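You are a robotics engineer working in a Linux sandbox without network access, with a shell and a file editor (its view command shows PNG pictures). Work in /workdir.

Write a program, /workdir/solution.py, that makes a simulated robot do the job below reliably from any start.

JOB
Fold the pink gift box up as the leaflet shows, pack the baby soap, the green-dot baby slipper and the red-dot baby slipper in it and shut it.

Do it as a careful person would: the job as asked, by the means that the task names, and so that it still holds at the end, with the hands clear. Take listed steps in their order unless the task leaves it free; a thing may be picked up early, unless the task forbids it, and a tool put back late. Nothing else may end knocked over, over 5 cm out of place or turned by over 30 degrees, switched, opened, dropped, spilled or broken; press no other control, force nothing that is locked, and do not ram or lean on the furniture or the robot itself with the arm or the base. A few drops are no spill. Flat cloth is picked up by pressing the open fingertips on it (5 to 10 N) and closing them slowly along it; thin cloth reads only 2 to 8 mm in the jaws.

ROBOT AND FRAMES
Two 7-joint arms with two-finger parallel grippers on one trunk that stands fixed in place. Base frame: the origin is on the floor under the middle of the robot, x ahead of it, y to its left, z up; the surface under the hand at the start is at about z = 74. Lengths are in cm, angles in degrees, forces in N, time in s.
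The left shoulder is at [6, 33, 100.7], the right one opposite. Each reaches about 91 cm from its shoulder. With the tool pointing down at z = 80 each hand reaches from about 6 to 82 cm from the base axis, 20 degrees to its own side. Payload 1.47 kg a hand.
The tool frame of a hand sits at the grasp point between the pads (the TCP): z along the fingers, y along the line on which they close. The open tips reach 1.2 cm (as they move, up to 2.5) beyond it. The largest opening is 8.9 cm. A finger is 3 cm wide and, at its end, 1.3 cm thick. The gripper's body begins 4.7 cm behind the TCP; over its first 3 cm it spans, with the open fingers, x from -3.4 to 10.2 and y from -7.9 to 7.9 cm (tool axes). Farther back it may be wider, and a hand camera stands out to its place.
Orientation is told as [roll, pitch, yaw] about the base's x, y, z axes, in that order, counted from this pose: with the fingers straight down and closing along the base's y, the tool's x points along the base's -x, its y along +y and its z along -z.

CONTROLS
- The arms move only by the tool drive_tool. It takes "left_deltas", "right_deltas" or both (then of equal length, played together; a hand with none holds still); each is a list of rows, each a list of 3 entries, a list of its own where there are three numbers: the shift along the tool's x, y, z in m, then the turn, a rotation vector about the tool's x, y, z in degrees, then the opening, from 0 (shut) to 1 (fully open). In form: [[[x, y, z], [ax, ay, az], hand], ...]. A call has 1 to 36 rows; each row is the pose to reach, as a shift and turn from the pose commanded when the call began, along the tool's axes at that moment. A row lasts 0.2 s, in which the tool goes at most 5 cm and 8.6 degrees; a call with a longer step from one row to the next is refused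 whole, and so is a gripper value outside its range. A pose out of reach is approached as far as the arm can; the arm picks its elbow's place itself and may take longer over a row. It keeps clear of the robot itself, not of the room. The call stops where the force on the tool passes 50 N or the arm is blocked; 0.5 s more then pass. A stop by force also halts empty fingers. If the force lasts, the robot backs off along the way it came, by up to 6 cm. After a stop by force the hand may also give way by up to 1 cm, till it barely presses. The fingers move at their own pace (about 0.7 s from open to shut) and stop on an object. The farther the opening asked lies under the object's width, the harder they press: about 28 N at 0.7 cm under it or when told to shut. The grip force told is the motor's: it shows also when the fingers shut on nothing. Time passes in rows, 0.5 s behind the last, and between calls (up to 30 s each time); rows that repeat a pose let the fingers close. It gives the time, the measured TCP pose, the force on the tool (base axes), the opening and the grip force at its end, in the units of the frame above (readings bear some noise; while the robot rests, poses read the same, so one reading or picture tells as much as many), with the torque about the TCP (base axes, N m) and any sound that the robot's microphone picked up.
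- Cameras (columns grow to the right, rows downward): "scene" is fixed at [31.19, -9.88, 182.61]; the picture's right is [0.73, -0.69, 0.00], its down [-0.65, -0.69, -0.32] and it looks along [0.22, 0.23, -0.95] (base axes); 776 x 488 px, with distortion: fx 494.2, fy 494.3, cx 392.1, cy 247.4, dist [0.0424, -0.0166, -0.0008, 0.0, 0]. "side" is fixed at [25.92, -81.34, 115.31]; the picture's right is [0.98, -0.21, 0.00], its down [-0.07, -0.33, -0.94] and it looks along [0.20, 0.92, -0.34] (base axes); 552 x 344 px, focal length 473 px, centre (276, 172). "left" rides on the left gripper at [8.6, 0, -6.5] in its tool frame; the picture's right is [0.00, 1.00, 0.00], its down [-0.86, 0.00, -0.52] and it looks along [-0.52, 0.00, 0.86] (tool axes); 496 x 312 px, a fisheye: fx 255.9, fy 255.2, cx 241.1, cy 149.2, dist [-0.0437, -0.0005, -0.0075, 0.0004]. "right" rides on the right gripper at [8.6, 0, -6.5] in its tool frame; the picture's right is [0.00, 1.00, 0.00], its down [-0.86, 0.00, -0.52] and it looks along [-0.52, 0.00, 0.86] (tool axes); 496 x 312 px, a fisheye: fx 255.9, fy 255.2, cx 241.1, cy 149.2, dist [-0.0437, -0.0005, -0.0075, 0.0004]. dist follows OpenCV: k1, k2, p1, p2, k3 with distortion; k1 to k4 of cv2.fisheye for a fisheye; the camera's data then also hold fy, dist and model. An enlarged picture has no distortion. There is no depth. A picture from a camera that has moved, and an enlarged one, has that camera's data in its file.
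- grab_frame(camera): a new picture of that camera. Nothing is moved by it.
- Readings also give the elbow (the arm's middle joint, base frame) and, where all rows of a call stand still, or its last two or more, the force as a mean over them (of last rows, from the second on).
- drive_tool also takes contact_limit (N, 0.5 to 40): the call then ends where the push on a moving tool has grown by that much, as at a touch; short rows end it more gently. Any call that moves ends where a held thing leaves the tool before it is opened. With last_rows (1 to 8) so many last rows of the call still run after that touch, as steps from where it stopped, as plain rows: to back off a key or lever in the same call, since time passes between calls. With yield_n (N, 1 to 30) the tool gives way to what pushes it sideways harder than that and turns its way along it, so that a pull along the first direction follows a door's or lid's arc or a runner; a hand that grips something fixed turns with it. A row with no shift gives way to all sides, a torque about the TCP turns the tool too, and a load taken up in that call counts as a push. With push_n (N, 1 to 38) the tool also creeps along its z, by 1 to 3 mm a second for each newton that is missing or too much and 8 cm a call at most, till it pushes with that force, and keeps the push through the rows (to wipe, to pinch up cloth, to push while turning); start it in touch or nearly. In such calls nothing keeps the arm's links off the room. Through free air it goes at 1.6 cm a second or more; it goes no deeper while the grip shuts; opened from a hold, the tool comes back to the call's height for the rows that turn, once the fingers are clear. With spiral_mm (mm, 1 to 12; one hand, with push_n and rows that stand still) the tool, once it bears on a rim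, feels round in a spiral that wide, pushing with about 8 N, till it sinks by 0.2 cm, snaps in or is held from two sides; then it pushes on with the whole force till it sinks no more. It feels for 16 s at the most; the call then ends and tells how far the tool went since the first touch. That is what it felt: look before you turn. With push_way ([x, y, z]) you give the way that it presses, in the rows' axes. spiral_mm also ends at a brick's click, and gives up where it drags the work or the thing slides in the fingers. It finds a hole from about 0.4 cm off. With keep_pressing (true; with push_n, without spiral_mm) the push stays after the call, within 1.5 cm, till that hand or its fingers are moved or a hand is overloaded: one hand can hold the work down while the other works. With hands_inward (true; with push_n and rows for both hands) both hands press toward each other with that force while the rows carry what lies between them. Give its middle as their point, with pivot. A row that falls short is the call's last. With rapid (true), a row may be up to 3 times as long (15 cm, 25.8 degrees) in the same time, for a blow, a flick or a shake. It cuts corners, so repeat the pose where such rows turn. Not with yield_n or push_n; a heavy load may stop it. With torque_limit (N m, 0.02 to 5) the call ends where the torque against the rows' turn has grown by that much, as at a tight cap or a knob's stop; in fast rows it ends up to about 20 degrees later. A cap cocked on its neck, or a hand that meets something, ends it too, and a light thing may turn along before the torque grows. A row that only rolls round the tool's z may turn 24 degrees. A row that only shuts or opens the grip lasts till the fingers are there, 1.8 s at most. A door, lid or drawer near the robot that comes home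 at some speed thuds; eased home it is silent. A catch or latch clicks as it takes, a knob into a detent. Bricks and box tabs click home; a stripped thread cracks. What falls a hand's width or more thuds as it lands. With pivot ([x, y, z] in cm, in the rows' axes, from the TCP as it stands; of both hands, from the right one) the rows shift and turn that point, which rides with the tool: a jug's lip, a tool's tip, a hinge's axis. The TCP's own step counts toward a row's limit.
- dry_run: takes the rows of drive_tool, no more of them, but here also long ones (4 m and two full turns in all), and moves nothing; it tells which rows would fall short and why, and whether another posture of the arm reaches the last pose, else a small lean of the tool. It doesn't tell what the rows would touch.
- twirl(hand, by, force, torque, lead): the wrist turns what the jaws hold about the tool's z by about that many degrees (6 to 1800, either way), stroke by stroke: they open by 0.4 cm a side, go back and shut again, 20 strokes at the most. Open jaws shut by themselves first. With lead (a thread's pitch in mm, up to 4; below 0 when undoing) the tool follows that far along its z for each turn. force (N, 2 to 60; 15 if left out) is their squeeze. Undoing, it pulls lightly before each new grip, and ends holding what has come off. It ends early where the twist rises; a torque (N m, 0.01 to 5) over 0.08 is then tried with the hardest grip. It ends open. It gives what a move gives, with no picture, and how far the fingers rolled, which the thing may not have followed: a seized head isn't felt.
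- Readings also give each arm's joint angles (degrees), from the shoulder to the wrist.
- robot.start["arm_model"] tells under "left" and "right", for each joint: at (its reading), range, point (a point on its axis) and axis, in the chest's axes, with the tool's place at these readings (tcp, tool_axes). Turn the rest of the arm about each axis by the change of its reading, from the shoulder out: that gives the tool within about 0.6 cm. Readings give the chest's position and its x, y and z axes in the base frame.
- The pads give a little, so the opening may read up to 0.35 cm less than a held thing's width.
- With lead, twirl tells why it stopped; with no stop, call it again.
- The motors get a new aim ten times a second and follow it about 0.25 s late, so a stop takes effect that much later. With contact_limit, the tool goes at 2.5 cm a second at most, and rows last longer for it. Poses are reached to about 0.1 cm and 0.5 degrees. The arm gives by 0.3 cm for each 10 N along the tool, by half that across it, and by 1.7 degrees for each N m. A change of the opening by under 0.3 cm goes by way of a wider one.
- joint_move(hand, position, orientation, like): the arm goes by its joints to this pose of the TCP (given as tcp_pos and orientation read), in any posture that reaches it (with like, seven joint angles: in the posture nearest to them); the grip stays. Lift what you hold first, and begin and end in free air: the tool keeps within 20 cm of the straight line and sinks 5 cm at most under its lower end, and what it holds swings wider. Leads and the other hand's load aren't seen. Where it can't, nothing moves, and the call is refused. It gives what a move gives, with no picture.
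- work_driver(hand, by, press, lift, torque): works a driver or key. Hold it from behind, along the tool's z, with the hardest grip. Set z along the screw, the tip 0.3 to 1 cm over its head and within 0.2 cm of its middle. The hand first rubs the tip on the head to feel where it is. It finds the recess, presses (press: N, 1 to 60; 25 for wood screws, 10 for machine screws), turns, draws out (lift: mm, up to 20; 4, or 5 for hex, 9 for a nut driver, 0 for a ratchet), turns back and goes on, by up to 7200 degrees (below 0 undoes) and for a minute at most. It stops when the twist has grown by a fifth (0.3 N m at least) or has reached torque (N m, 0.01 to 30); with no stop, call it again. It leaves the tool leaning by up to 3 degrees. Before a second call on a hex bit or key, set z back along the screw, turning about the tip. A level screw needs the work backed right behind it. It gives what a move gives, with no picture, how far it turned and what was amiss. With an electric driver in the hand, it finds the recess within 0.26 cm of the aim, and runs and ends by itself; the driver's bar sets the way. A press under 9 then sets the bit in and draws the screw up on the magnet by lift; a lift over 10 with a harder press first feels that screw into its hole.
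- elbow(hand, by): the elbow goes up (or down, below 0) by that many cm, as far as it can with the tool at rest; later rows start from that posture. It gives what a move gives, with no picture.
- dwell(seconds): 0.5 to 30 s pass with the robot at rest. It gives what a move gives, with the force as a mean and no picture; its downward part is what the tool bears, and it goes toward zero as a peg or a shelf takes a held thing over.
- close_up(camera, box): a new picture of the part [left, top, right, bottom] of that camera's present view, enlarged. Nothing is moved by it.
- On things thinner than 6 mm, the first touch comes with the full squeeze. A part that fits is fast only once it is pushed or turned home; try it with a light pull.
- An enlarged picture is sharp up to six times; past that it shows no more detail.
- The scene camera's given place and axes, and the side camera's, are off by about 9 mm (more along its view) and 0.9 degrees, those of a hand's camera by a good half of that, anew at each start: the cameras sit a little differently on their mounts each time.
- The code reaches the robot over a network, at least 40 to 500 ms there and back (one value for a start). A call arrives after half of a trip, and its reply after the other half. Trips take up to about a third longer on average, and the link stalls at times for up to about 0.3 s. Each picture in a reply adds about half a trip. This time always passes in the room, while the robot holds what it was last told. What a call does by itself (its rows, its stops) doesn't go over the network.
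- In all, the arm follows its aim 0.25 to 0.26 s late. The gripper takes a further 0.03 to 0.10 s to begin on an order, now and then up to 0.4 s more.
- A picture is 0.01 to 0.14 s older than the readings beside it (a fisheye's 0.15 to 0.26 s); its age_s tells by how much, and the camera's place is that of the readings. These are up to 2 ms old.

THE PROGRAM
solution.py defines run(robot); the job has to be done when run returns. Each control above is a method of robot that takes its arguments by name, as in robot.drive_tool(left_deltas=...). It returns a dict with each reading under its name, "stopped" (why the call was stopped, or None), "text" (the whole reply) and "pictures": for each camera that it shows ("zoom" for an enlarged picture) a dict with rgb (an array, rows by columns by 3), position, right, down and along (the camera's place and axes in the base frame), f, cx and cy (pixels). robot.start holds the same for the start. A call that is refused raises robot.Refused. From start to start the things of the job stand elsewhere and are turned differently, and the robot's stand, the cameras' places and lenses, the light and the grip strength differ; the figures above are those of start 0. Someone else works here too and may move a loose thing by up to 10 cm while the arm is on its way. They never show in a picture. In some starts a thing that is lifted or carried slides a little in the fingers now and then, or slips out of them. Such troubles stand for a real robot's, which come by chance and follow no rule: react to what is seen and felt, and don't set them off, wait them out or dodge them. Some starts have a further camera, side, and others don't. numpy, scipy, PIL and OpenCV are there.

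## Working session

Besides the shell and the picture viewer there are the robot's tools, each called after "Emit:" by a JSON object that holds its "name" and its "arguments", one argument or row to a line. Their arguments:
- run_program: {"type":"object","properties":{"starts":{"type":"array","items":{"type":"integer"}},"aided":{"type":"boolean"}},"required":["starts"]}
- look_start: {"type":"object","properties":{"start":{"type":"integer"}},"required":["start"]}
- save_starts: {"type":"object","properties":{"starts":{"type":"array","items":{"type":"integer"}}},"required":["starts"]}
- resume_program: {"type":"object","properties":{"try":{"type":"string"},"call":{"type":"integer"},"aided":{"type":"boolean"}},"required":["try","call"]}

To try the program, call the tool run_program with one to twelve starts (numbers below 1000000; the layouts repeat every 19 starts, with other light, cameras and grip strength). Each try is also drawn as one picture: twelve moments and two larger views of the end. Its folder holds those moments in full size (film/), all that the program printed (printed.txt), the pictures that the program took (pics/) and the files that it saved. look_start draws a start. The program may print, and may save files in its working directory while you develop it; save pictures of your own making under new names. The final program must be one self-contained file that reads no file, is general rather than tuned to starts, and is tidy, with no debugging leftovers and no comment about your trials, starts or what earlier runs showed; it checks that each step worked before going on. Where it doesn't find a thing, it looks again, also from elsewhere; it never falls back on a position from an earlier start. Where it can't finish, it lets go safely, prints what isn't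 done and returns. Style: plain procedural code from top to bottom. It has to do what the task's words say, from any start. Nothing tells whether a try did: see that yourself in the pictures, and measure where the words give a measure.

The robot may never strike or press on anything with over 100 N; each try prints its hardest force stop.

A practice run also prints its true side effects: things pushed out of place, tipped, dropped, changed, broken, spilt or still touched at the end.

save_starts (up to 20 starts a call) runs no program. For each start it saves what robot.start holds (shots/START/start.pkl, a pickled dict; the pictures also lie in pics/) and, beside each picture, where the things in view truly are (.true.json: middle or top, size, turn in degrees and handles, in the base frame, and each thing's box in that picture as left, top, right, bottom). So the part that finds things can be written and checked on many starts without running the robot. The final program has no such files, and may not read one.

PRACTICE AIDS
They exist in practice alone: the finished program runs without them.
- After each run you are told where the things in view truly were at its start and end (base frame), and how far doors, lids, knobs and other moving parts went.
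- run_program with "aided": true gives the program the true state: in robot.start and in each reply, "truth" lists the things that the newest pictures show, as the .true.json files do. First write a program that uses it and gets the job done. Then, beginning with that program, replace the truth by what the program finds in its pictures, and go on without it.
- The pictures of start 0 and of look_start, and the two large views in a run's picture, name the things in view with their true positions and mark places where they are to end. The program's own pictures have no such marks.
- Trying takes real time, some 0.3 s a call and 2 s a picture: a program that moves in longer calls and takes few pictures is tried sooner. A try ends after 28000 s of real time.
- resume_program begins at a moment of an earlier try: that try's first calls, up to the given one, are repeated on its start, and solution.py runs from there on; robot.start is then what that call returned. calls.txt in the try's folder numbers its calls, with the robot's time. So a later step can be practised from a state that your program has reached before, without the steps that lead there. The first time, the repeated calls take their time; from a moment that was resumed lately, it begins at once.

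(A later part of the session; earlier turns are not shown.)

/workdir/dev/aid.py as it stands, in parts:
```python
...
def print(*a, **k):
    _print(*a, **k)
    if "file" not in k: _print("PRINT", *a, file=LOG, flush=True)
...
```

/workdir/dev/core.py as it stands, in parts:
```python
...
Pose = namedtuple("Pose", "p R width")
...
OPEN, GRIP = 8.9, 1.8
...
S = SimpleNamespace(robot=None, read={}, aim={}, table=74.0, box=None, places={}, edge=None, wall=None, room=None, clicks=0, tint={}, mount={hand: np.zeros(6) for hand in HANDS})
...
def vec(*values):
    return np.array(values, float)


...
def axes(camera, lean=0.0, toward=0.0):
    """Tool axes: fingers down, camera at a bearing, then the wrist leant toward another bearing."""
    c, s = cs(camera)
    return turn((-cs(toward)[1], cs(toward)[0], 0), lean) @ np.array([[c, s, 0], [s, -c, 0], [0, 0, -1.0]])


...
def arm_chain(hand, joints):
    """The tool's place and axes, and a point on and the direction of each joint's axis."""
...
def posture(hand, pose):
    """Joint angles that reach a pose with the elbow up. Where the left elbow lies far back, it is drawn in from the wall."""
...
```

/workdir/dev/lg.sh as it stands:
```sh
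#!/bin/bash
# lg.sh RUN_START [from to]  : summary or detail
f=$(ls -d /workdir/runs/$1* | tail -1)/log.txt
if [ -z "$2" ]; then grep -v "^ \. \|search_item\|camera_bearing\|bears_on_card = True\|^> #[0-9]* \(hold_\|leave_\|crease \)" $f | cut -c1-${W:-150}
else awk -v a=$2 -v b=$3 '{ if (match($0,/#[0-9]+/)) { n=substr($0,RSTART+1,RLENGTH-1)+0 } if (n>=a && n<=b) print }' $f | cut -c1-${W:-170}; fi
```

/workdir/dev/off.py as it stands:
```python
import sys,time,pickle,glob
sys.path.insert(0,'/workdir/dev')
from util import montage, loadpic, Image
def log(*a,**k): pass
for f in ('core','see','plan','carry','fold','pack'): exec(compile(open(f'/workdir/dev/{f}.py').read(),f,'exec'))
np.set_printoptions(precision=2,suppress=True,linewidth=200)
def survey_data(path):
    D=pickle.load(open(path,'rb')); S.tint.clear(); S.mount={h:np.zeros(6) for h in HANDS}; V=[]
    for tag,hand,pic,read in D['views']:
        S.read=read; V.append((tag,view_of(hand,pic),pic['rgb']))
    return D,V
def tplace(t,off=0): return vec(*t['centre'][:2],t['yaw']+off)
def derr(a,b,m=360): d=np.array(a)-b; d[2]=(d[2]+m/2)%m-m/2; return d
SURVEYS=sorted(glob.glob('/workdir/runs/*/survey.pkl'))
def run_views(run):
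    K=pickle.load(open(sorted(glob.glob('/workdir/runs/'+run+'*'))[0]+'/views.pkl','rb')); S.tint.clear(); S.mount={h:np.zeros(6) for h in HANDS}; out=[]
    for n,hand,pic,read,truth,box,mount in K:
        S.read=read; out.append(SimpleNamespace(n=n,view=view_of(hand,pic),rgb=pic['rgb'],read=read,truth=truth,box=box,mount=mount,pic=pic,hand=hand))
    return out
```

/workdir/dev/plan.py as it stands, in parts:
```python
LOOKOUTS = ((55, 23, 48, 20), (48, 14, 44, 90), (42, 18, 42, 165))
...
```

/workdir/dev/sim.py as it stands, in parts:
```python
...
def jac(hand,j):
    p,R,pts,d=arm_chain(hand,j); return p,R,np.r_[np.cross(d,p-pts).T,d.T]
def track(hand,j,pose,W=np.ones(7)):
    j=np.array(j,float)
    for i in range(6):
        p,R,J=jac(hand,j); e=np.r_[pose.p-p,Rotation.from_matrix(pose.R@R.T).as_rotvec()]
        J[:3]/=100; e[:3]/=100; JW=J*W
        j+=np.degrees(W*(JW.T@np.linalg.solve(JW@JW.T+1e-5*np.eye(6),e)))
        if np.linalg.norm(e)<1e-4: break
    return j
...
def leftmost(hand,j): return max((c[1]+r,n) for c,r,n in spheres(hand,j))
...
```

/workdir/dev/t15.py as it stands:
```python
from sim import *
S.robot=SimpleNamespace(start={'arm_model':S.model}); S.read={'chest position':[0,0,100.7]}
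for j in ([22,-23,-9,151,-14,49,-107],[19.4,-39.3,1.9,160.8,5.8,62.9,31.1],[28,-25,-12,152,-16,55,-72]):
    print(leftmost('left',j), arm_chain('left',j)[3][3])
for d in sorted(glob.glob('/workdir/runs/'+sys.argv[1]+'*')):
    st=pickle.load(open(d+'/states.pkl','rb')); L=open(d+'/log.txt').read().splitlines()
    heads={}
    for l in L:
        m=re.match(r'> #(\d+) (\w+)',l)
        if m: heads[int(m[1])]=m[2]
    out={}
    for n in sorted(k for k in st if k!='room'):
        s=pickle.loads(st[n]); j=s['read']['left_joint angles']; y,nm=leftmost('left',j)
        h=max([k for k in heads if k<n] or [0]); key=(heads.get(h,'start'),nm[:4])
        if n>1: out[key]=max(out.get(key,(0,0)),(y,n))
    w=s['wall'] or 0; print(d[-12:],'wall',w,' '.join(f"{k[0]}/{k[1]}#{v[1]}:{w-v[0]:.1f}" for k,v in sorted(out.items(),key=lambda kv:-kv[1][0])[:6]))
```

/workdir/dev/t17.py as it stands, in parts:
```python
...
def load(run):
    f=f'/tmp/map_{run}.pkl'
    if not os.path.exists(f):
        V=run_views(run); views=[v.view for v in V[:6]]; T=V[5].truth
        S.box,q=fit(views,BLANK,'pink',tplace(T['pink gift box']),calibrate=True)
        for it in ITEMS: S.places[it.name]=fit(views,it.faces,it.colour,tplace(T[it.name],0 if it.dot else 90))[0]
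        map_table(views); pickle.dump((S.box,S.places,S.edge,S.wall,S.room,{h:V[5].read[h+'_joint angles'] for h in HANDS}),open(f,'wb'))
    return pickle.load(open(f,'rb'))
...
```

```bash
cd /workdir/dev; cat t17.py; cat fake.py; cat t16.py; python3 t16.py 074 2>&1 | tail -20
```

```text
# whole job in the kinematic stand-in, from real first surveys
from fake import *
import off,os
G=vars(off)
def load(run):
    f=f'/tmp/map_{run}.pkl'
    if not os.path.exists(f):
        V=run_views(run); views=[v.view for v in V[:6]]; T=V[5].truth
        S.box,q=fit(views,BLANK,'pink',tplace(T['pink gift box']),calibrate=True)
        for it in ITEMS: S.places[it.name]=fit(views,it.faces,it.colour,tplace(T[it.name],0 if it.dot else 90))[0]
        map_table(views); pickle.dump((S.box,S.places,S.edge,S.wall,S.room,{h:V[5].read[h+'_joint angles'] for h in HANDS}),open(f,'wb'))
    return pickle.load(open(f,'rb'))
runs=[a for a in sys.argv[1:] if a[0]=='0']; opt=dict(a.split('=') for a in sys.argv[1:] if '=' in a)
maps={r:load(r) for r in runs}
_ps=off.plan_stroke
def plan_stroke(way):
    r=_ps(way); w=r[0]; S.next=tuple(w[0]+0.8*(w[-1]-w[0])); print('     stroke',len(w),'/',len(way),w[0].round(),w[-1].round(),[a[:2].tolist() for a in r[1]]); return r
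def survey(first=False):
    if getattr(S,'next',None): S.box=S.next; S.next=None
    for _ in zip(range(3),overviews(12)): pass
for run in runs:
    install(G); S.box,S.places,S.edge,S.wall,S.room,J=maps[run]; S.next=None
    if 'shake' in opt:
        rng=np.random.default_rng(int(opt['shake']))
        for it in ITEMS:
            for k in range(200):
                p=S.places[it.name]; q=(p[0]+rng.uniform(-8,8),p[1]+rng.uniform(-8,8),rng.uniform(-180,180)); c=footprint(it.faces,q)
                if c.any() and S.room[c].min()>0 and GRID[c][:,0].min()>S.edge and not (c&grown(footprint(BLANK,S.box)|item_cells([o for o in ITEMS if o is not it]),1)).any(): S.places[it.name]=q; break
    G.update(survey=survey,plan_stroke=plan_stroke)
    _d=S.robot.reply
    def reply(_d=_d):
        r=_d()
        for h in HANDS: r[h+'_width']=max(r[h+'_width'],0.9)
        return r
    S.robot.reply=reply
    try:
        off.fold_box(); st=S.box; pl={k[:3]:np.round(v).astype(int).tolist() for k,v in S.places.items()}
        for it in ITEMS: off.pack(it)
        off.shut_box()
    except Trouble as e: print('TROUBLE',e)
    lid={}
    for r in S.robot.rec:
        if 'pack' in r[0] or 'look_into' in r[0] or 'put_in' in r[0]:
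            for h in r[2]:
                p,R=arm_chain(h,r[3][h])[:2]
                for c,rad,nm in spheres(h,r[3][h])+[(p+R@vec(0,sg*4.5,0),1.6,'tip') for sg in (1,-1)]:
                    q=turn(UP,-r[5][2])@(c-vec(*r[5][:2],74))
                    d=min(np.linalg.norm([max(abs(q[0])-a,0),q[1]-6.15,max(q[2]-b,0)]) for a,b in ((14.9,17.5),(9.25,23.7)))-rad
                    lid[r[0]]=min(lid.get(r[0],(99,'')),(d,h[0]+nm))
    o=report(S.robot.rec[30:]); M=float(opt.get('m',2.5))
    print(run,'wall',S.wall,'edge',S.edge,np.round(st,1),pl,'t',round(S.robot.t))
    for k,v in o.items():
        bad=[]
        if S.wall-v['left'][0]<M: bad.append(f"wall {S.wall-v['left'][0]:.1f} {v['left'][1]}")
        if v['arms'][0]<3: bad.append(f"arms {v['arms'][0]:.1f} {v['arms'][1]}")
        if v['lim'][0]<8: bad.append(f"lim {v['lim'][0]:.0f} {v['lim'][1]}")
        if v['j4'][0]<30: bad.append(f"j4 {v['j4'][0]:.0f} {v['j4'][1]}")
        if S.robot.fast.get(k,0)>22: bad.append(f'fast {S.robot.fast[k]:.0f}')
        if k in lid and lid[k][0]<2.0: bad.append(f'lid {lid[k][0]:.1f} {lid[k][1]}')
        if bad: print('    ',k[:50],'|',', '.join(bad))
    if 'tag' in opt:
        last=None
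        for i,r in enumerate(S.robot.rec):
            if any(r[0].startswith(t) for t in opt['tag'].split(',')):
                h=r[2][0]; j=r[3][h]; big=last is not None and last[0]==h and np.abs(j-last[1]).max()>14 and '*' not in r[0]
                if big or i+1==len(S.robot.rec) or S.robot.rec[i+1][1]!=r[1]: print('      ',r[1],r[0][:22],h[0],j.round().astype(int),f"{S.wall-leftmost('left',r[3]['left'])[0]:.1f}",'FAST' if big else '')
                last=(h,j)
# kinematic stand-in robot: follows the program's calls, logs clearances
from sim import *
import inspect, collections
LIM=np.array(S.model['left']['range'])
def segdist(a,b):
    return min((np.linalg.norm(c1-c2)-r1-r2,n1+'/'+n2) for c1,r1,n1 in a for c2,r2,n2 in b)
class Fake:
    class Refused(Exception): pass
    def __init__(s):
        s.start={'arm_model':S.model}; s.j={'left':vec(24,-24,-6,128,-3,76,-161),'right':vec(36,-7,-7,113,-1,74,-150)}; s.w={h:OPEN for h in HANDS}; s.t=0; s.fast={}; s.rec=[]; s.n=0
        S.read={'chest position':[0,0,100.7]}; S.robot=s
        s.cmd={h:Pose(*arm_chain(h,s.j[h])[:2],OPEN) for h in HANDS}
    def reply(s):
        r={'time':s.t,'stopped':None,'chest position':[0,0,100.7]}
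        for h in HANDS:
            p,R=arm_chain(h,s.j[h])[:2]
            r.update({h+'_tcp_pos':p,h+'_orientation':Rotation.from_matrix(R@DOWN.T).as_euler('xyz',degrees=True),h+'_width':s.w[h],h+'_contact_force':(0,0,2),h+'_joint angles':s.j[h].copy()})
        return r
    def tag(s):
        names=[]; f=sys._getframe()
        while f: names.append(f.f_code.co_name); f=f.f_back
        names=[n for n in names if n not in ('tag','record','drive_tool','joint_move','drive','go','move','work','<module>','note','<listcomp>','<dictcomp>','<genexpr>','job','main','run','fold_box','shut_box')]
        return '<'.join(names[:3])
    def record(s,tag,hands): s.rec.append((tag,s.n,hands,{h:s.j[h].copy() for h in HANDS},dict(S.places),S.box))
    def drive_tool(s,left_deltas=None,right_deltas=None,**k):
        s.n+=1; rows={h:d for h,d in (('left',left_deltas),('right',right_deltas)) if d}; tag=s.tag(); base=dict(s.cmd)
        for i in range(len(next(iter(rows.values())))):
            for h,d in rows.items():
                sh,rv,w=d[i]; p,R,_=base[h]; new=Pose(p+R@np.array(sh)*100,R@Rotation.from_rotvec(rv,degrees=True).as_matrix(),w*OPEN)
                assert np.linalg.norm(new.p-s.cmd[h].p)<5.01 and angle_between(new.R,s.cmd[h].R)<8.61
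                s.cmd[h]=new; old=s.j[h]; s.j[h]=track(h,s.j[h],new); s.w[h]=w*OPEN
                if s.j[h][3]<25 or np.abs(s.j[h]-old).max()>200: print('  STRETCH',tag,h,new.p.round(),s.j[h].round()); s.j[h]=old
                s.fast[tag]=max(s.fast.get(tag,0),np.abs(s.j[h]-old).max())
            s.t+=0.2; s.record(tag,tuple(rows))
        s.t+=1
        return s.reply()
    def joint_move(s,hand,position,orientation,like):
        s.n+=1; tag=s.tag()+'*'; new=Pose(vec(*position),Rotation.from_euler('xyz',orientation,degrees=True).as_matrix()@DOWN,s.w[hand]); a=s.j[hand]; b=track(hand,like,new)
        if np.linalg.norm(arm_chain(hand,b)[0]-new.p)>0.5: print('  UNREACH',tag,new.p)
        for u in np.linspace(0,1,12)[1:]: s.j[hand]=a+(b-a)*u; s.record(tag,(hand,))
        s.cmd[hand]=new; s.t+=3
        return s.reply()
    def dwell(s,seconds): s.t+=seconds; return s.reply()
def install(G):
    S.robot=Fake(); note(S.robot.reply()); S.aim=dict(S.robot.cmd); S.clicks=0
    def bear_down(hand,newtons,first,until=None): S.clicks+=2
    def look(hand): return None
    G.update(holds_card=lambda h:True,holds_item=lambda h:S.aim[h].width==GRIP,bears_on_card=lambda h,s:True,bear_down=bear_down,look=look,
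             box_force=lambda h:vec(10 if h=='right' else -10,-20,0),fit=lambda v,f,c,place,*a,**k:(tuple(place),1.0),find_item=lambda v,i:True,lies_in_box=lambda v,i:True)
def report(rec,keys=('left','arms','lim','j6'),by=lambda r:r[0]):
    out=collections.OrderedDict()
    for r in rec:
        tag,n,hands,j,places,box=r; sp={h:spheres(h,j[h]) for h in HANDS}
        o=out.setdefault(by(r),dict(left=(0,''),arms=(99,''),lim=(99,''),j4=(999,''),low=(99,'')))
        if 'left' in hands: o['left']=max(o['left'],max((c[1]+rad,nm) for c,rad,nm in sp['left']))
        o['arms']=min(o['arms'],segdist(sp['left'],sp['right']))
        for h in hands:
            m=np.minimum(j[h]-LIM[:,0],LIM[:,1]-j[h]); o['lim']=min(o['lim'],(m.min(),h[0]+str(m.argmin()+1))); o['j4']=min(o['j4'],(j[h][3],h[0]))
            o['low']=min(o['low'],min((c[2]-rad-74,h[0]+nm) for c,rad,nm in sp[h][:10]))
    return out
def show(out,cond=lambda o:True):
    for k,o in out.items():
        if cond(o): print(f"{k[:46]:46s}",' '.join(f"{a}={v[0]:.1f}:{v[1]}" for a,v in o.items()))
from sim import *
S.robot=SimpleNamespace(start={'arm_model':S.model}); S.read={'chest position':[0,0,100.7]}
for d,ns in (('107',(395,329,261)),('108',(375,281)),('103',(3,295)),('98',(314,)),('99',(201,)),('96',(334,335,337,3,98))):
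    st=pickle.load(open(f'/workdir/runs/071_start{d}/states.pkl','rb'))
    for n in ns:
        s=pickle.loads(st[n]); r=s['read']; j=r['left_joint angles']; p,R,pts,dd=arm_chain('left',j)
        print(d,n,s['wall'],j,r['left_elbow'],dd[3].round(2),round(leftmost('left',j)[0],1),[k for k in r if 'leant' in k],r.get('hardest press of base, trunk or arm so far'),r['chest axes'][0])
for d in sorted(glob.glob('/workdir/runs/071*')):
    st=pickle.load(open(d+'/states.pkl','rb')); seen=set()
    for n in sorted(k for k in st if k!='room'):
        for k in pickle.loads(st[n])['read']:
            if 'leant' in k and k not in seen: seen.add(k); print(d[-12:],n,k)
107 395 49.0 [29.2, -30.4, -9.1, 128.2, -12.8, 79.5, -107.0] [-2.67, 38.61, 128.46] [ 0.36  0.93 -0.08] 50.8 ['the left forearm leant on something, up to 26 N'] None [1.0, 0.0, -0.0004]
107 329 49.0 [24.8, -25.3, -13.0, 152.7, -16.3, 49.7, -106.5] [-0.39, 37.4, 129.51] [ 0.22  0.97 -0.1 ] 49.7 [] None [1.0, 0.0, 0.0]
107 261 49.0 [22.2, -23.5, -10.4, 151.5, -14.7, 48.8, -108.2] [0.01, 36.33, 129.65] [ 0.22  0.97 -0.07] 48.8 [] None [1.0, 0.0, -0.0001]
108 375 49.0 [28.5, -28.6, -9.5, 126.8, -12.2, 79.1, -108.5] [-1.59, 38.08, 128.8] [ 0.34  0.94 -0.08] 50.3 [] None [1.0, 0.0001, 0.0]
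108 281 49.0 [14.9, -45.6, -0.5, 165.1, -9.7, 60.8, -86.1] [-10.78, 37.48, 124.73] [ 0.25  0.97 -0.01] 49.7 [] None [1.0, 0.0, 0.0]
103 3 None [54.2, -16.8, -32.7, 119.3, -9.3, 75.2, -154.9] [5.9, 38.17, 129.76] [ 0.38  0.91 -0.16] 50.0 [] None [1.0, 0.0, 0.0]
103 295 49.5 [23.8, -25.2, -12.3, 152.6, -16.5, 49.6, -107.4] [-0.68, 37.49, 129.64] [ 0.22  0.97 -0.09] 49.5 ['the left forearm leant on something, up to 61 N'] 57 N [1.0, 0.0, -0.0001]
98 314 59.0 [53.3, -37.0, -53.7, 149.4, -48.4, 40.2, 34.2] [0.39, 47.89, 126.14] [ 0.09  0.87 -0.49] 59.2 [] None [1.0, 0.0, 0.0001]
99 201 49.0 [21.8, -25.5, -10.3, 160.3, 21.5, 20.8, -3.6] [-0.88, 36.62, 129.56] [ 0.22  0.97 -0.08] 49.1 [] None [1.0, 0.0, 0.0001]
96 334 49.0 [22.2, -23.3, -9.2, 151.4, -14.5, 49.2, -107.3] [-0.04, 36.37, 129.7] [ 0.24  0.97 -0.06] 48.6 [] None [1.0, 0.0, 0.0]
96 335 49.0 [19.4, -39.3, 1.9, 160.8, 5.8, 62.9, 31.1] [-7.66, 37.86, 126.59] [0.36 0.93 0.02] 49.7 ['the left forearm leant on something, up to 78 N'] 78 N [1.0, 0.0, -0.0001]
96 337 49.0 [28.2, -25.0, -12.0, 151.6, -15.5, 55.4, -72.0] [-0.52, 37.95, 129.28] [ 0.3   0.95 -0.09] 49.8 ['the left forearm leant on something, up to 78 N', 'the left forearm leant on something, up to 72 N'] 78 N [1.0, 0.0, 0.0]
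96 3 None [38.0, -19.9, -14.8, 118.7, -5.1, 80.6, -155.2] [2.54, 37.04, 129.83] [ 0.41  0.91 -0.09] 49.1 [] None [1.0, 0.0, 0.0]
96 98 49.0 [40.1, -26.4, 1.3, 143.8, 4.8, 55.6, 151.4] [-0.31, 38.44, 129.44] [0.66 0.75 0.01] 49.0 [] None [1.0, 0.0, 0.0]
071_start103 58 the left forearm leant on something, up to 61 N
071_start107 395 the left forearm leant on something, up to 26 N
071_start107 396 the left forearm leant on something, up to 27 N
/071_start96 335 the left forearm leant on something, up to 78 N
/071_start96 337 the left forearm leant on something, up to 72 N
```

```bash
cd /workdir/dev; cat sim.py; cat > t23.py <<'EOF'
from sim import *
S.robot=SimpleNamespace(start={'arm_model':S.model}); S.read={'chest position':[0,0,100.7]}
for d in sorted(glob.glob('/workdir/runs/'+sys.argv[1]+'*')):
    st=pickle.load(open(d+'/states.pkl','rb')); seen=set()
    for n in sorted(k for k in st if k!='room'):
        for k in pickle.loads(st[n])['read']:
            if 'leant' in k and k not in seen: seen.add(k); print(d[-12:],n,k)
EOF
python3 t23.py 074; python3 t15.py 074; python3 - <<'EOF'
from sim import *
S.robot=SimpleNamespace(start={'arm_model':S.model}); S.read={'chest position':[0,0,100.7]}
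st=pickle.load(open('/workdir/runs/074_start117/states.pkl','rb'))
for n in range(0,7):
    r=pickle.loads(st[n])['read']; j=r['left_joint angles']; print(n,j,r['left_elbow'],r['left_tcp_pos'],leftmost('left',j),[k for k in r if 'leant' in k or 'hardest' in k])
EOF
```

```text
from off import *
exec(open('/workdir/dev/model.py').read())
def jac(hand,j):
    p,R,pts,d=arm_chain(hand,j); return p,R,np.r_[np.cross(d,p-pts).T,d.T]
def track(hand,j,pose,W=np.ones(7)):
    j=np.array(j,float)
    for i in range(6):
        p,R,J=jac(hand,j); e=np.r_[pose.p-p,Rotation.from_matrix(pose.R@R.T).as_rotvec()]
        J[:3]/=100; e[:3]/=100; JW=J*W
        j+=np.degrees(W*(JW.T@np.linalg.solve(JW@JW.T+1e-5*np.eye(6),e)))
        if np.linalg.norm(e)<1e-4: break
    return j
def spheres(hand,j):
    p,R,pts,d=arm_chain(hand,j); W=pts[5]; a=d[5]*(1 if hand=='left' else 1); f=d[4]*np.sign(d[4]@(pts[3]-W)); z=R[:,2]
    return [(W+8.3*a,4.2,'neck0'),(W+9*a+6*f,3.3,'neck1'),(W+5*a+13*f,3.5,'neck2'),(W+18*f,4.6,'fore'),(W+28*f,4.8,'fore2'),(W,5,'wrist'),(pts[6]-9*z,5,'w7top'),(pts[6]-2*z,4.6,'w7'),(pts[3]+7.3*d[3],5.2,'elbow'),(pts[3]-6*d[3],5.5,'elbow2'),
            (p+R@vec(9.2,0,-7.9),2.2,'cam'),(p+R@vec(0,5.5,-6),2.8,'knuckle'),(p+R@vec(0,-5.5,-6),2.8,'knuckle')]
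def leftmost(hand,j): return max((c[1]+r,n) for c,r,n in spheres(hand,j))
if __name__=='__main__':
    S.robot=SimpleNamespace(start={'arm_model':S.model}); S.read={'chest position':[0,0,100.7]}
    for hand,seq in (('left',[(13,10,-2,88,11,104,-153),(-17,-30,22,152,16,64,14),(-18,-17,25,159,16,45,16),(-19,-8,27,161,13,34,18),(-20,-18,28,159,17,45,15),(-29,-15,19,158,11,45,11),(-28,-22,17,155,11,54,11),(-25,-1,27,128,7,59,42),(-24,9,25,133,3,44,45),(-30,18,26,121,-7,50,18)]),
                     ('left',[(10,10,1,88,11,104,-152),(5,7,-7,121,-9,50,-102),(6,16,-9,125,-8,37,-102),(8,34,-18,97,6,58,-42)]),
                     ('right',[(27,13,2,141,17,18,128),(17,42,9,92,5,47,86),(17,29,9,67,6,84,91)])):
        for a,b in zip(seq,seq[1:]):
            pa,pb=(Pose(*arm_chain(hand,x)[:2],0) for x in (a,b)); j=a
            start,end=(outward(hand,p)+wrapped(bearing_of(R[:,0])-outward(hand,p)) for p,R,_ in (pa,pb)); un=pb._replace(R=turn(UP,start-end)@pb.R)
            for s in np.linspace(0,1,30)[1:]:
                q=blend(pa,un,s); j=track(hand,j,q._replace(R=turn(UP,(end-start)*s)@q.R))
            print(b,j.round(),np.round(leftmost(hand,b)[0],1))
074_start117 4 the left forearm leant on something, up to 59 N
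(np.float64(48.537388635521665), 'elbow') [ 0.24  0.97 -0.06]
(np.float64(49.66735897759434), 'elbow') [0.36 0.93 0.02]
(np.float64(49.73926357636796), 'elbow') [ 0.29  0.95 -0.09]
074_start115 wall 49.0 look_into_box/elbo#320:2.7 lower_lid/elbo#406:2.9 leave_lid/elbo#243:3.0 crease/elbo#384:3.1 pick/elbo#308:3.2 leave_front/elbo#197:3.3
074_start116 wall 54.0 survey/elbo#3:1.2 pick/neck#269:3.2 crease/w7to#380:3.7 leave_lid/neck#374:4.2 look_into_box/neck#323:5.3 pick/elbo#243:5.9
074_start117 wall 0 survey/elbo#6:-60.2
074_start119 wall 54.0 pick/neck#33:3.7 survey/neck#50:4.1 crease/w7to#377:4.4 leave_lid/neck#371:4.8 crease/elbo#374:7.4 look_into_box/elbo#314:7.7
074_start121 wall 54.5 pick/neck#281:3.9 survey/neck#51:4.3 crease/w7to#360:5.3 leave_lid/neck#222:5.6 survey/elbo#3:5.8 crease/neck#134:7.7
074_start123 wall 54.0 survey/elbo#3:3.7 slide_blank/elbo#31:8.3 hold_blank/elbo#41:10.2 prise_front/elbo#59:18.1 lift_walls/elbo#49:19.2
074_start124 wall 59.0 pick/neck#62:4.9 survey/neck#37:5.0 crease/w7to#524:5.4 leave_lid/neck#232:5.9 look_into_box/neck#463:7.7 crease/neck#146:8.5
074_start125 wall 0 survey/elbo#15:-45.5 survey/neck#3:-40.0
074_start126 wall 49.5 survey/elbo#3:0.0 pick/neck#288:2.9 survey/neck#51:3.0 lower_lid/elbo#387:3.0 crease/elbo#136:3.6 leave_lid/elbo#225:3.6
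074_start128 wall 49.0 survey/elbo#3:1.0 crease/elbo#126:3.1 hold_front/elbo#116:3.3 raise_side/elbo#177:3.4 prise_front/elbo#91:3.5 leave_front/elbo#167:3.5
074_start130 wall 49.0 pick/neck#257:-0.8 survey/elbo#3:-0.2 lower_lid/elbo#385:2.9 leave_lid/elbo#223:3.0 crease/elbo#138:3.0 hold_front/elbo#129:3.2
074_start132 wall 58.5 survey/neck#65:4.7 pick/neck#62:4.7 slide_blank/elbo#80:11.3 survey/elbo#10:13.0 slide_blank/neck#72:13.1 hold_blank/elbo#90:14.6
0 [110.0, -44.0, -81.7, 99.6, -43.5, 88.7, -147.3] [17.56, 50.08, 122.33] [55.87, 31.73, 102.51] (np.float64(59.55715103549617), 'elbow') []
1 [110.0, -44.0, -81.7, 99.6, -43.5, 88.7, -147.2] [17.85, 49.91, 122.56] [55.88, 31.7, 102.51] (np.float64(59.55715103549617), 'elbow') []
2 [110.0, -44.0, -81.7, 99.6, -43.5, 88.7, -147.2] [17.71, 49.85, 122.37] [55.88, 31.71, 102.51] (np.float64(59.55715103549617), 'elbow') []
3 [110.0, -44.0, -81.7, 99.6, -43.5, 88.7, -147.2] [17.62, 50.05, 122.02] [55.88, 31.7, 102.51] (np.float64(59.55715103549617), 'elbow') []
4 [88.7, -38.7, -65.5, 103.5, -31.7, 82.9, -129.5] [10.59, 49.86, 124.68] [53.01, 32.32, 110.98] (np.float64(60.173794430396164), 'elbow') ['the left forearm leant on something, up to 59 N', 'hardest press of base, trunk or arm so far']
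5 [88.7, -38.7, -65.5, 103.5, -31.7, 82.9, -129.5] [10.59, 49.86, 124.68] [53.0, 32.32, 110.99] (np.float64(60.173794430396164), 'elbow') ['the left forearm leant on something, up to 59 N', 'hardest press of base, trunk or arm so far']
6 [88.7, -38.7, -65.5, 103.5, -31.7, 82.9, -129.5] [10.59, 49.86, 124.68] [53.0, 32.32, 110.99] (np.float64(60.173794430396164), 'elbow') ['the left forearm leant on something, up to 59 N', 'hardest press of base, trunk or arm so far']
```

View /workdir/runs/074_start117/film/11_12s.png

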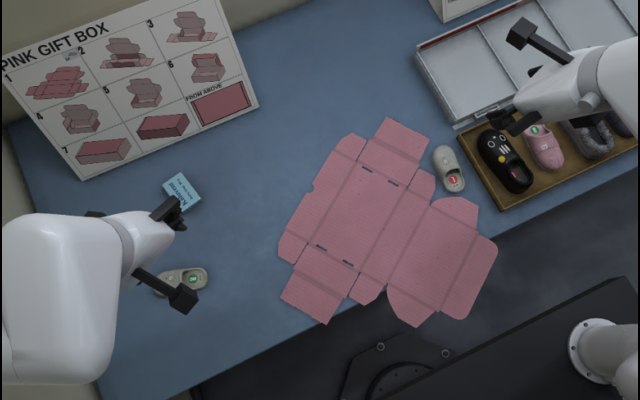

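```bash
cd /workdir/dev; ls /workdir/shots | head -50 | tr '\n' ' '; cat > t24.py <<'EOF'
from sim import *
S.robot=SimpleNamespace(start={'arm_model':S.model}); S.read={'chest position':[0,0,100.7]}
starts={}
for f in sorted(glob.glob('/workdir/shots/*/start.pkl')):
    r=pickle.load(open(f,'rb')); starts[int(f.split('/')[-2])]=(r['left_joint angles'],r['right_joint angles'])
for d in sorted(glob.glob('/workdir/runs/0[5-9]*')):
    try: st=pickle.load(open(d+'/states.pkl','rb'))
    except Exception: continue
    for n in (0,1):
        if n in st:
            r=pickle.loads(st[n])['read']
            if r: starts.setdefault(int(d.split('start')[1].split('_')[0]),(r['left_joint angles'],r['right_joint angles'])); break
pickle.dump(starts,open('/tmp/starts.pkl','wb'))
x,y,height,bearing=LOOKOUTS[0]; R=axes(-bearing,25,-bearing+180); goal=Pose(vec(x,y,74+height)-R@vec(8.6,0,-6.5),R,OPEN); jg=posture('left',goal); print(jg,leftmost('left',jg))
def path(a,b): return max(leftmost('left',np.array(a)+(np.array(b)-a)*u)[0] for u in np.linspace(0,1,25))
def elbow_up(j):
    pose=Pose(*arm_chain('left',j)[:2],0); j=np.array(j,float); m=0
    for i in range(200):
        p,R,J=jac('left',j); J[:3]/=100; f=np.linalg.svd(J)[2][-1]
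        z=lambda q:arm_chain('left',q)[2][3][2]
        c=max((j+f,j-f),key=z)
        if z(c)<=z(j)+1e-4: break
        j=track('left',c,pose); m=max(m,leftmost('left',j)[0])
    return j,m
for s,(j,jr) in sorted(starts.items(),key=lambda kv:(kv[0]%19,kv[0])):
    l0=leftmost('left',j)[0]; pose=Pose(*arm_chain('left',j)[:2],0); jm=posture('left',pose); ju,m=elbow_up(j)
    print(s%19,s,np.round(j).astype(int),pose.p.round(),f"start {l0:.1f} direct {path(j,jg):.1f} | same {path(j,jm):.1f} {path(jm,jg):.1f} | up {m:.1f} {path(ju,jg):.1f}")
EOF
python3 t24.py
```

```text
0 1 10 11 12 13 14 15 16 17 18 2 3 4 40 41 42 43 44 45 46 47 48 49 5 50 51 52 53 54 55 56 57 58 59 6 7 8 9 [-19.3  -26.35  21.92 122.8   19.75  58.84 -24.29] (np.float64(40.68741599136729), 'elbow')
0 0 [  49  -22  -38  126  -14   72 -162] [ 45.  29. 101.] start 52.6 direct 52.6 | same 52.6 45.5 | up 52.5 45.8
0 19 [  49  -29  -25  122  -12   84 -153] [ 40.  24. 108.] start 53.5 direct 53.5 | same 53.5 43.2 | up 53.4 47.2
0 57 [  48  -24  -24  123  -10   79 -152] [ 41.  22. 106.] start 51.7 direct 51.7 | same 51.7 42.1 | up 51.6 47.0
0 95 [  28  -27  -11  127   -5   79 -161] [ 39.  24. 106.] start 50.0 direct 50.0 | same 50.0 43.5 | up 49.9 47.3
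1 1 [  38  -20  -16  128   -6   72 -155] [ 42.  20. 102.] start 49.2 direct 49.2 | same 49.2 43.2 | up 49.1 46.7
1 58 [  40  -15  -14  117   -4   77 -153] [ 43.  17. 105.] start 47.3 direct 47.3 | same 47.3 45.1 | up 47.2 45.8
1 96 [  38  -20  -15  119   -5   81 -155] [ 42.  20. 107.] start 49.1 direct 49.1 | same 49.1 43.2 | up 49.0 46.7
1 115 [  40  -10  -13  117   -2   73 -151] [ 44.  14. 103.] start 45.7 direct 46.3 | same 45.7 45.1 | up 45.6 45.2
2 2 [-94 -18  74 113  18  73 154] [ 51.  42. 101.] start 50.5 direct 50.5 | same 53.1 53.0 | up 53.0 53.0
2 40 [  35  -28  -16  126   -8   81 -158] [ 39.  25. 106.] start 51.6 direct 51.6 | same 51.6 43.6 | up 51.4 47.3
2 59 [  46  -27  -36  127  -16   76 -163] [ 43.  32. 103.] start 54.1 direct 54.1 | same 54.1 42.9 | up 53.9 45.7
2 97 [-43  -8  31 117   5  70 166] [ 49.  41. 101.] start 51.4 direct 51.4 | same 52.0 52.0 | up 52.0 52.0
2 116 [  48  -24  -33  124  -13   77 -160] [ 43.  28. 104.] start 52.8 direct 52.8 | same 52.8 40.7 | up 52.7 46.1
3 3 [  35  -28  -16  126   -8   81 -158] [ 39.  25. 107.] start 51.5 direct 51.5 | same 51.5 43.6 | up 51.3 47.3
3 22 [  61  -28  -33  120  -15   85 -148] [ 41.  22. 108.] start 54.4 direct 54.4 | same 54.4 42.4 | up 54.2 47.1
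3 41 [  73  -36  -54  126  -29   78 -149] [ 44.  30. 101.] start 59.5 direct 59.5 | same 59.5 41.6 | up 59.3 45.8
3 98 [  75  -25  -57  119  -21   76 -154] [ 47.  27. 102.] start 55.1 direct 55.1 | same 55.1 45.8 | up 55.0 45.6
3 117 [ 110  -44  -82  100  -44   89 -147] [ 56.  32. 103.] start 59.6 direct 60.9 | same 59.7 45.4 | up 59.5 52.8
4 4 [   0    7   13  107   -2   66 -166] [55. 22. 98.] start 44.1 direct 44.4 | same 44.1 44.6 | up 44.1 44.6
4 42 [  34  -12  -15  127   -3   64 -159] [45. 20. 98.] start 46.8 direct 46.9 | same 46.8 45.4 | up 46.8 45.4
4 99 [  40  -10  -13  124   -2   66 -152] [44. 14. 99.] start 45.6 direct 46.2 | same 45.6 45.1 | up 45.6 45.1
5 5 [  53  -25  -43  131  -18   69 -160] [44. 30. 99.] start 54.4 direct 54.4 | same 54.4 41.9 | up 54.2 45.8
5 43 [  67  -23  -50  123  -18   73 -156] [ 46.  27. 101.] start 53.9 direct 53.9 | same 53.9 45.5 | up 53.7 45.7
5 119 [-58 -35  44 128  24  80 156] [ 42.  34. 103.] start 42.6 direct 42.6 | same 44.8 44.8 | up 46.2 46.2
6 6 [  65  -25  -52  129  -21   69 -156] [45. 28. 98.] start 55.0 direct 55.0 | same 55.0 45.7 | up 54.9 45.7
6 44 [  50  -41  -29  128  -18   89 -152] [ 36.  29. 108.] start 57.9 direct 57.9 | same 57.9 40.7 | up 57.8 47.0
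6 101 [  52  -22  -43  119  -15   78 -166] [ 46.  32. 105.] start 53.2 direct 53.2 | same 53.2 44.4 | up 53.0 45.5
7 7 [  37  -23  -15  120   -6   82 -156] [ 41.  22. 108.] start 50.0 direct 50.0 | same 50.0 42.2 | up 49.9 47.0
7 45 [  76  -14  -66  118  -14   68 -163] [50. 28. 99.] start 51.0 direct 51.4 | same 51.0 45.3 | up 50.9 45.3
7 102 [  78  -17  -65  120  -17   69 -160] [50. 28. 99.] start 52.4 direct 52.6 | same 52.4 45.4 | up 52.2 45.3
7 121 [  38  -19  -14  117   -5   82 -155] [ 42.  19. 108.] start 48.7 direct 48.7 | same 48.7 43.8 | up 48.6 46.5
8 8 [  40  -11  -13  122   -3   69 -152] [ 44.  15. 101.] start 46.1 direct 46.5 | same 46.1 45.2 | up 46.1 45.3
8 46 [  40  -15  -14  120   -4   75 -153] [ 43.  17. 104.] start 47.4 direct 47.4 | same 47.4 45.1 | up 47.3 45.8
8 103 [  54  -16  -34  125   -9   69 -155] [ 45.  21. 100.] start 49.7 direct 49.8 | same 49.7 45.3 | up 49.6 45.6
9 9 [  69  -28  -41  127  -18   75 -144] [ 41.  20. 102.] start 54.8 direct 54.8 | same 54.8 42.7 | up 54.7 46.8
9 47 [  46  -11  -31  120   -6   70 -162] [ 48.  24. 101.] start 47.8 direct 48.0 | same 47.8 45.2 | up 47.7 45.3
9 123 [  34  -21  -23  124   -8   76 -165] [ 44.  28. 104.] start 50.3 direct 50.3 | same 50.3 40.7 | up 50.2 46.1
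10 10 [-57 -36  45 131  25  78 156] [ 42.  33. 101.] start 42.1 direct 42.1 | same 44.3 44.3 | up 45.8 45.8
10 48 [-63 -43  51 124  32  87 157] [ 42.  28. 105.] start 37.2 direct 40.7 | same 39.7 40.7 | up 46.3 46.2
10 124 [-14  -1   4 114   0  67 170] [52. 41. 99.] start 52.2 direct 52.2 | same 52.2 52.2 | up 0.0 52.2
11 11 [-66 -24  48 124  18  74 154] [ 45.  40. 101.] start 48.2 direct 48.2 | same 50.7 50.7 | up 50.9 50.9
11 49 [-63 -35  43 120  23  87 153] [ 42.  36. 107.] start 44.0 direct 44.0 | same 46.1 46.1 | up 47.6 47.6
11 125 [-67 -40  50 122  30  87 154] [ 43.  32. 105.] start 40.0 direct 40.7 | same 42.9 42.9 | up 45.7 45.7
12 12 [  24  -23   -6  129   -3   74 -161] [ 40.  23. 103.] start 48.5 direct 48.5 | same 48.5 42.6 | up 48.4 47.2
12 50 [  39  -17  -15  121   -4   76 -154] [ 43.  18. 105.] start 48.1 direct 48.1 | same 48.1 44.7 | up 48.0 46.1
12 107 [  25  -24   -7  128   -3   75 -161] [ 40.  23. 104.] start 48.6 direct 48.6 | same 48.6 42.7 | up 48.4 47.2
12 126 [  26  -26   -9  123   -4   83 -161] [ 39.  24. 108.] start 49.5 direct 49.5 | same 49.5 43.4 | up 49.3 47.2
13 13 [  40  -14  -28  124   -7   68 -164] [ 47.  26. 100.] start 48.8 direct 48.8 | same 48.8 45.6 | up 48.7 45.6
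13 51 [  39  -16  -15  123   -4   73 -154] [ 43.  18. 103.] start 47.8 direct 47.8 | same 47.8 44.9 | up 47.8 46.0
13 108 [  39  -15  -14  122   -4   72 -153] [ 43.  17. 103.] start 47.4 direct 47.4 | same 47.4 45.1 | up 47.3 45.7
14 14 [  30  -15  -13  128   -4   67 -161] [44. 22. 99.] start 47.6 direct 47.6 | same 47.6 45.0 | up 47.5 45.9
14 52 [  38  -19  -15  120   -5   78 -155] [ 42.  19. 106.] start 48.8 direct 48.8 | same 48.8 43.7 | up 48.7 46.5
14 128 [  24  -22   -5  126   -2   76 -160] [ 41.  22. 104.] start 48.0 direct 48.0 | same 48.0 42.2 | up 47.9 47.0
15 15 [  51  -16  -24  119   -7   76 -151] [ 43.  17. 105.] start 48.7 direct 48.7 | same 48.7 45.1 | up 48.6 45.8
15 53 [  -6    6   19  106   -2   69 -166] [55. 22. 99.] start 44.4 direct 44.4 | same 44.4 44.7 | up 44.4 44.6
15 110 [  26  -17   -4  120   -1   77 -157] [ 42.  19. 105.] start 46.9 direct 46.9 | same 46.9 44.3 | up 46.8 46.3
16 16 [  25  -24   -7  126   -3   78 -161] [ 40.  23. 105.] start 48.8 direct 48.8 | same 48.8 42.9 | up 48.7 47.2
16 54 [  22  -28   -7  128   -3   80 -164] [ 39.  25. 106.] start 49.3 direct 49.3 | same 49.3 40.7 | up 49.1 47.4
16 130 [  25  -25   -8  129   -4   77 -161] [ 40.  24. 104.] start 49.2 direct 49.2 | same 49.2 43.1 | up 49.0 47.2
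17 17 [  62  -41  -36  128  -23   87 -145] [ 38.  27. 106.] start 59.4 direct 59.4 | same 59.4 40.7 | up 59.3 47.4
17 36 [  35  -32  -17  126   -9   85 -159] [ 38.  27. 108.] start 52.6 direct 52.6 | same 52.6 40.7 | up 52.4 47.3
17 55 [-73 -26  50 116  20  82 151] [ 46.  40. 106.] start 48.5 direct 48.5 | same 50.9 50.9 | up 51.2 51.2
17 112 [-32  -9  18 121   3  68 165] [ 48.  43. 100.] start 52.8 direct 52.8 | same 53.2 53.2 | up 53.1 53.1
18 18 [-53 -26  41 119  17  82 162] [ 44.  34. 107.] start 43.8 direct 43.8 | same 45.1 45.1 | up 46.2 46.2
18 56 [  49  -29  -38  124  -18   79 -162] [ 43.  32. 105.] start 54.9 direct 54.9 | same 54.9 42.9 | up 54.8 45.7
18 132 [-59 -38  42 128  24  83 154] [ 41.  34. 104.] start 42.7 direct 42.7 | same 45.0 45.0 | up 46.6 46.6
```

```bash
cd /workdir/dev; ./lg.sh 074_start123 36 62; echo; W=200 ./lg.sh 074_start132 86 125
```

```text
 #39 fit pink = (43.28 3.69 -93.15) 1.00
 #39 search_item baby = (65.50 28.00 -70) 0.71
 #39 fit soap = (65.78 28.03 -67.75) 0.90
 #39 search_item green = (45.00 38.00 10) 0.41
 #39 fit cream = (45.10 38.30 14.78) 1.00
 #39 search_item red-d = (37.50 -29.00 80) 0.77
 #39 fit cream = (37.03 -28.83 77.84) 0.87
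 #39 plan_outset = (41.50 3.00 -90)
> #39 hold_blank
 . #40 joint t=83 L[-20.38 0.07 24.86] F[-1.1 0. -0.1] w8.87 j[8 9 3 99 3 99 8]
 . #41 joint t=87 R[21.82 -2.06 24.75] F[0.2 -0.3 -0.9] w8.88 j[24 -22 0 134 -1 66 118]
 . #42 drive t=89 L[-3.05 9.83 3.88] F[0.3 -0.3 0.4] w8.87 j[21 49 6 74 6 84 21]
 . #43 drive t=91 R[5.97 -9.34 14.4 ] F[-0.6 -0.5 -1.4] w8.88 j[31 -6 18 136 0 48 143]
 . #44 drive t=92 L[-3.06 9.72 1.03] F[1.1 -0. 1. ] w8.87 j[21 51 6 74 6 80 20]
 . #45 drive t=94 L[-2.97 9.85 0.95] F[-2.4 -3.9 13. ] w8.92 j[21 52 6 74 6 80 20]
 . #46 drive t=95 L[-2.97 9.85 0.94] F[-1.4 -3.3 16. ] w8.92 j[21 51 6 75 6 80 20]
 #48 fit pink = (43.17 3.67 -92.99) 0.80
 #48 blank_is_there = True
 #48 hold_blank = True
> #48 lift_walls (47.50 3.00 -90)
 . #49 drive t=97 R[5.99 -9.3 14.33] F[0.6 -0.1 -0.5] w8.88 j[31 -6 18 136 0 48 142]
> #49 prise_front 6
 . #50 drive t=99 R[6.01 -8.46 1.85] F[-1.2 0.1 0.5] w8.88 j[31 12 16 140 -12 26 151]
 . #51 drive t=101 R[5.98 -8.49 0.18] F[0. -0.1 -0.2] w8.88 j[32 15 14 140 -14 24 152]
 . #52 drive t=102 R[5.98 -8.49 0.18] F[-0. 0.3 0. ] w8.88 j[32 15 14 140 -14 24 152]
 . #53 drive t=103 R[5.98 -8.52 0.09] F[-0. 0.1 -0.1] w8.88 j[32 15 14 140 -14 24 153]
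 . #54 drive t=105 R[5.98 -8.52 0.09] F[-0. 0.1 0.1] w8.88 j[32 15 14 140 -14 24 153]
 . #55 drive t=106 R[5.97 -8.52 0.06] F[-0.1 0.3 1.1] w8.88 j[33 15 14 140 -15 23 153]
 . #56 drive t=108 R[5.94 -8.49 0.01] F[0.8 -0.3 3.6] w8.92 j[33 15 14 141 -15 23 153]
 . #57 drive t=109 R[5.93 -8.45 -0.01] F[ 1.4 -17.1 9.2] w8.92 j[33 16 14 140 -15 24 152]
 . #58 drive t=112 R[5.97 -8.34 0.16] F[-0.6 0.3 1.9] w8.92 j[33 15 14 140 -14 24 152]
  !! #58 stopped stopped in row 10 (right hand): the force on the tool passed its limit at 50 N (the readings are from after the stop); the commanded pose is now the meas
PRINT Stopped, as the right hand was stopped: stopped in row 10 (right hand): the force on the tool passed its limit at 50 N (the readings are from after the stop); the c
 . #59 drive t=114 L[-3.02 9.82 14.84] F[0.3 0. 0.8] w8.87 j[21 41 6 68 6 96 23]
 . #60 drive t=116 R[6.04 -8.38 13.72] F[0.2 0.4 0.6] w8.87 j[30 -4 18 136 -1 47 142]

 #89 fit pink = (43.19 9.09 -88.14) 1.00
 #89 search_item baby = (62.00 38.00 60) 0.79
 #89 fit soap = (62.05 38.52 59.50) 0.89
 #89 search_item green = (47.50 42.50 -90) 0.46
 #89 fit cream = (47.75 42.75 -88.70) 0.99
 #89 search_item red-d = (60.50 -21.50 -90) 0.43
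 #89 fit cream = (60.31 -21.49 -91.12) 0.97
 #89 plan_outset = (42.00 9.00 -90)
> #89 hold_blank
 . #90 joint t=157 L[-14.79 1.76 25. ] F[0.9 -1. 1.3] w8.86 j[ 8 9 2 100 5 99 11]
 . #91 joint t=161 R[26.99 -4.02 24.76] F[0.1 0.2 0.3] w8.91 j[24 -22 0 134 -1 66 113]
 . #92 drive t=163 L[-3.08 9.62 3.79] F[-0.9 0.2 -0.5] w8.86 j[15 42 5 85 7 79 19]
 . #93 drive t=166 R[6.15 -9.22 14.34] F[0.9 -0.4 0.5] w8.91 j[33 1 20 129 -3 49 143]
 . #94 drive t=167 L[-3.04 9.62 1.04] F[0.1 0.7 0.2] w8.86 j[15 45 5 86 7 76 18]
 . #95 drive t=169 L[-2.94 9.91 0.94] F[-1.6 -4.8 13.5] w8.92 j[15 46 5 85 6 76 19]
 . #96 drive t=170 L[-2.96 9.9 0.93] F[0.2 -0.8 15.6] w8.92 j[15 45 5 86 6 75 19]
 #98 fit pink = (43.33 8.84 -88.14) 0.82
 #98 blank_is_there = True
 #98 hold_blank = True
> #98 lift_walls (47.00 9.00 -90)
 . #99 drive t=173 R[6.09 -9.28 14.36] F[-0.3 -0.2 0.6] w8.91 j[33 1 19 129 -3 49 143]
> #99 prise_front 6
 . #100 drive t=174 R[5.99 -8.55 1.76] F[-0.5 0.3 -0.1] w8.91 j[35 18 16 132 -14 30 150]
 . #101 drive t=176 R[5.98 -8.49 0.21] F[-0.3 0. 0.9] w8.91 j[36 20 15 132 -15 27 152]
 . #102 drive t=178 R[5.99 -8.51 0.2 ] F[-0.4 -0. 1.2] w8.91 j[36 20 15 132 -15 27 151]
 . #103 drive t=179 R[5.98 -8.5 0.18] F[-0.1 -1.8 2.4] w8.91 j[35 20 15 132 -15 27 151]
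 . #104 drive t=181 R[5.9 -8.39 0.15] F[ 0.9 -16.4 8.9] w8.91 j[35 21 15 131 -14 28 150]
 . #105 drive t=188 R[5.97 -3.91 10.74] F[0.2 -0.5 0.9] w8.89 j[31 11 17 123 -7 45 141]
 . #106 drive t=190 R[6.03 -8.98 5.8 ] F[0.1 -0.7 0.4] w8.89 j[34 12 17 132 -9 35 147]
 . #107 drive t=191 R[6.04 -7.53 0.57] F[0.2 -0.8 0.5] w8.89 j[36 20 14 131 -14 28 150]
 . #108 drive t=195 R[5.95 -4.8 8.06] F[-0.5 0.3 0.9] w8.89 j[32 13 16 126 -8 40 143]
 . #109 drive t=199 R[5.99 3.16 15.08] F[-0.4 0.7 0.5] w8.89 j[28 18 14 106 -5 57 133]
 . #110 drive t=201 R[5.96 3.23 15.03] F[0.1 -0.1 0.1] w0.0 j[28 17 14 104 -5 59 133]
 . #111 drive t=204 R[ 6.08 -11.03 18.92] F[-0.1 0.3 0.1] w8.88 j[33 -4 20 125 2 58 140]
 . #112 drive t=205 R[5.99 -9.34 14.27] F[-0.8 0.4 -0.2] w8.88 j[33 1 20 129 -3 49 142]
> #112 prise_front 8
 . #113 drive t=206 R[5.89 -8.34 1.67] F[-0.2 -0.1 0.8] w8.88 j[35 18 16 132 -14 30 150]
 . #114 drive t=208 R[5.99 -8.51 0.17] F[0.6 -0.2 2.3] w8.88 j[36 20 15 132 -15 28 151]
 . #115 drive t=210 R[5.91 -7.54 0.42] F[0.6 -3.3 5.6] w8.93 j[35 21 15 130 -15 28 149]
 . #116 drive t=212 R[5.82 -7.05 0.44] F[0.9 -4.6 7.6] w8.93 j[34 22 15 130 -14 29 149]
 . #117 drive t=214 R[5.9 -6.28 0.44] F[0.9 -3.8 6.8] w8.86 j[34 22 15 129 -14 29 148]
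 . #118 drive t=215 R[5.92 -5.71 0.44] F[-0.3 -4.1 6. ] w8.95 j[34 23 14 128 -14 30 148]
 . #119 drive t=217 R[5.86 -5.19 0.43] F[0.2 -4.6 8. ] w8.95 j[33 23 14 127 -14 30 147]
 . #120 drive t=223 R[6.02 -1.47 9.01] F[-0.7 0.3 -0.2] w8.86 j[30 16 16 120 -9 43 140]
 . #121 drive t=225 R[5.95 -6.11 5.02] F[0. 0.1 0.2] w8.86 j[33 16 16 128 -11 35 146]
 . #122 drive t=226 R[6.07 -7.45 0.68] F[0.1 0.8 -0.6] w8.86 j[36 20 14 131 -14 28 149]
 . #123 drive t=230 R[5.99 -4.89 8.07] F[-0.1 0.9 0.2] w8.86 j[33 13 16 126 -8 40 142]
 . #124 drive t=234 R[5.95 3.25 15.07] F[-0.4 -0.3 -0.4] w8.86 j[29 18 14 106 -5 57 133]
 . #125 drive t=236 R[6.02 3.29 15.1 ] F[0.1 -0.2 0. ] w0.01 j[29 17 14 104 -4 59 132]
```

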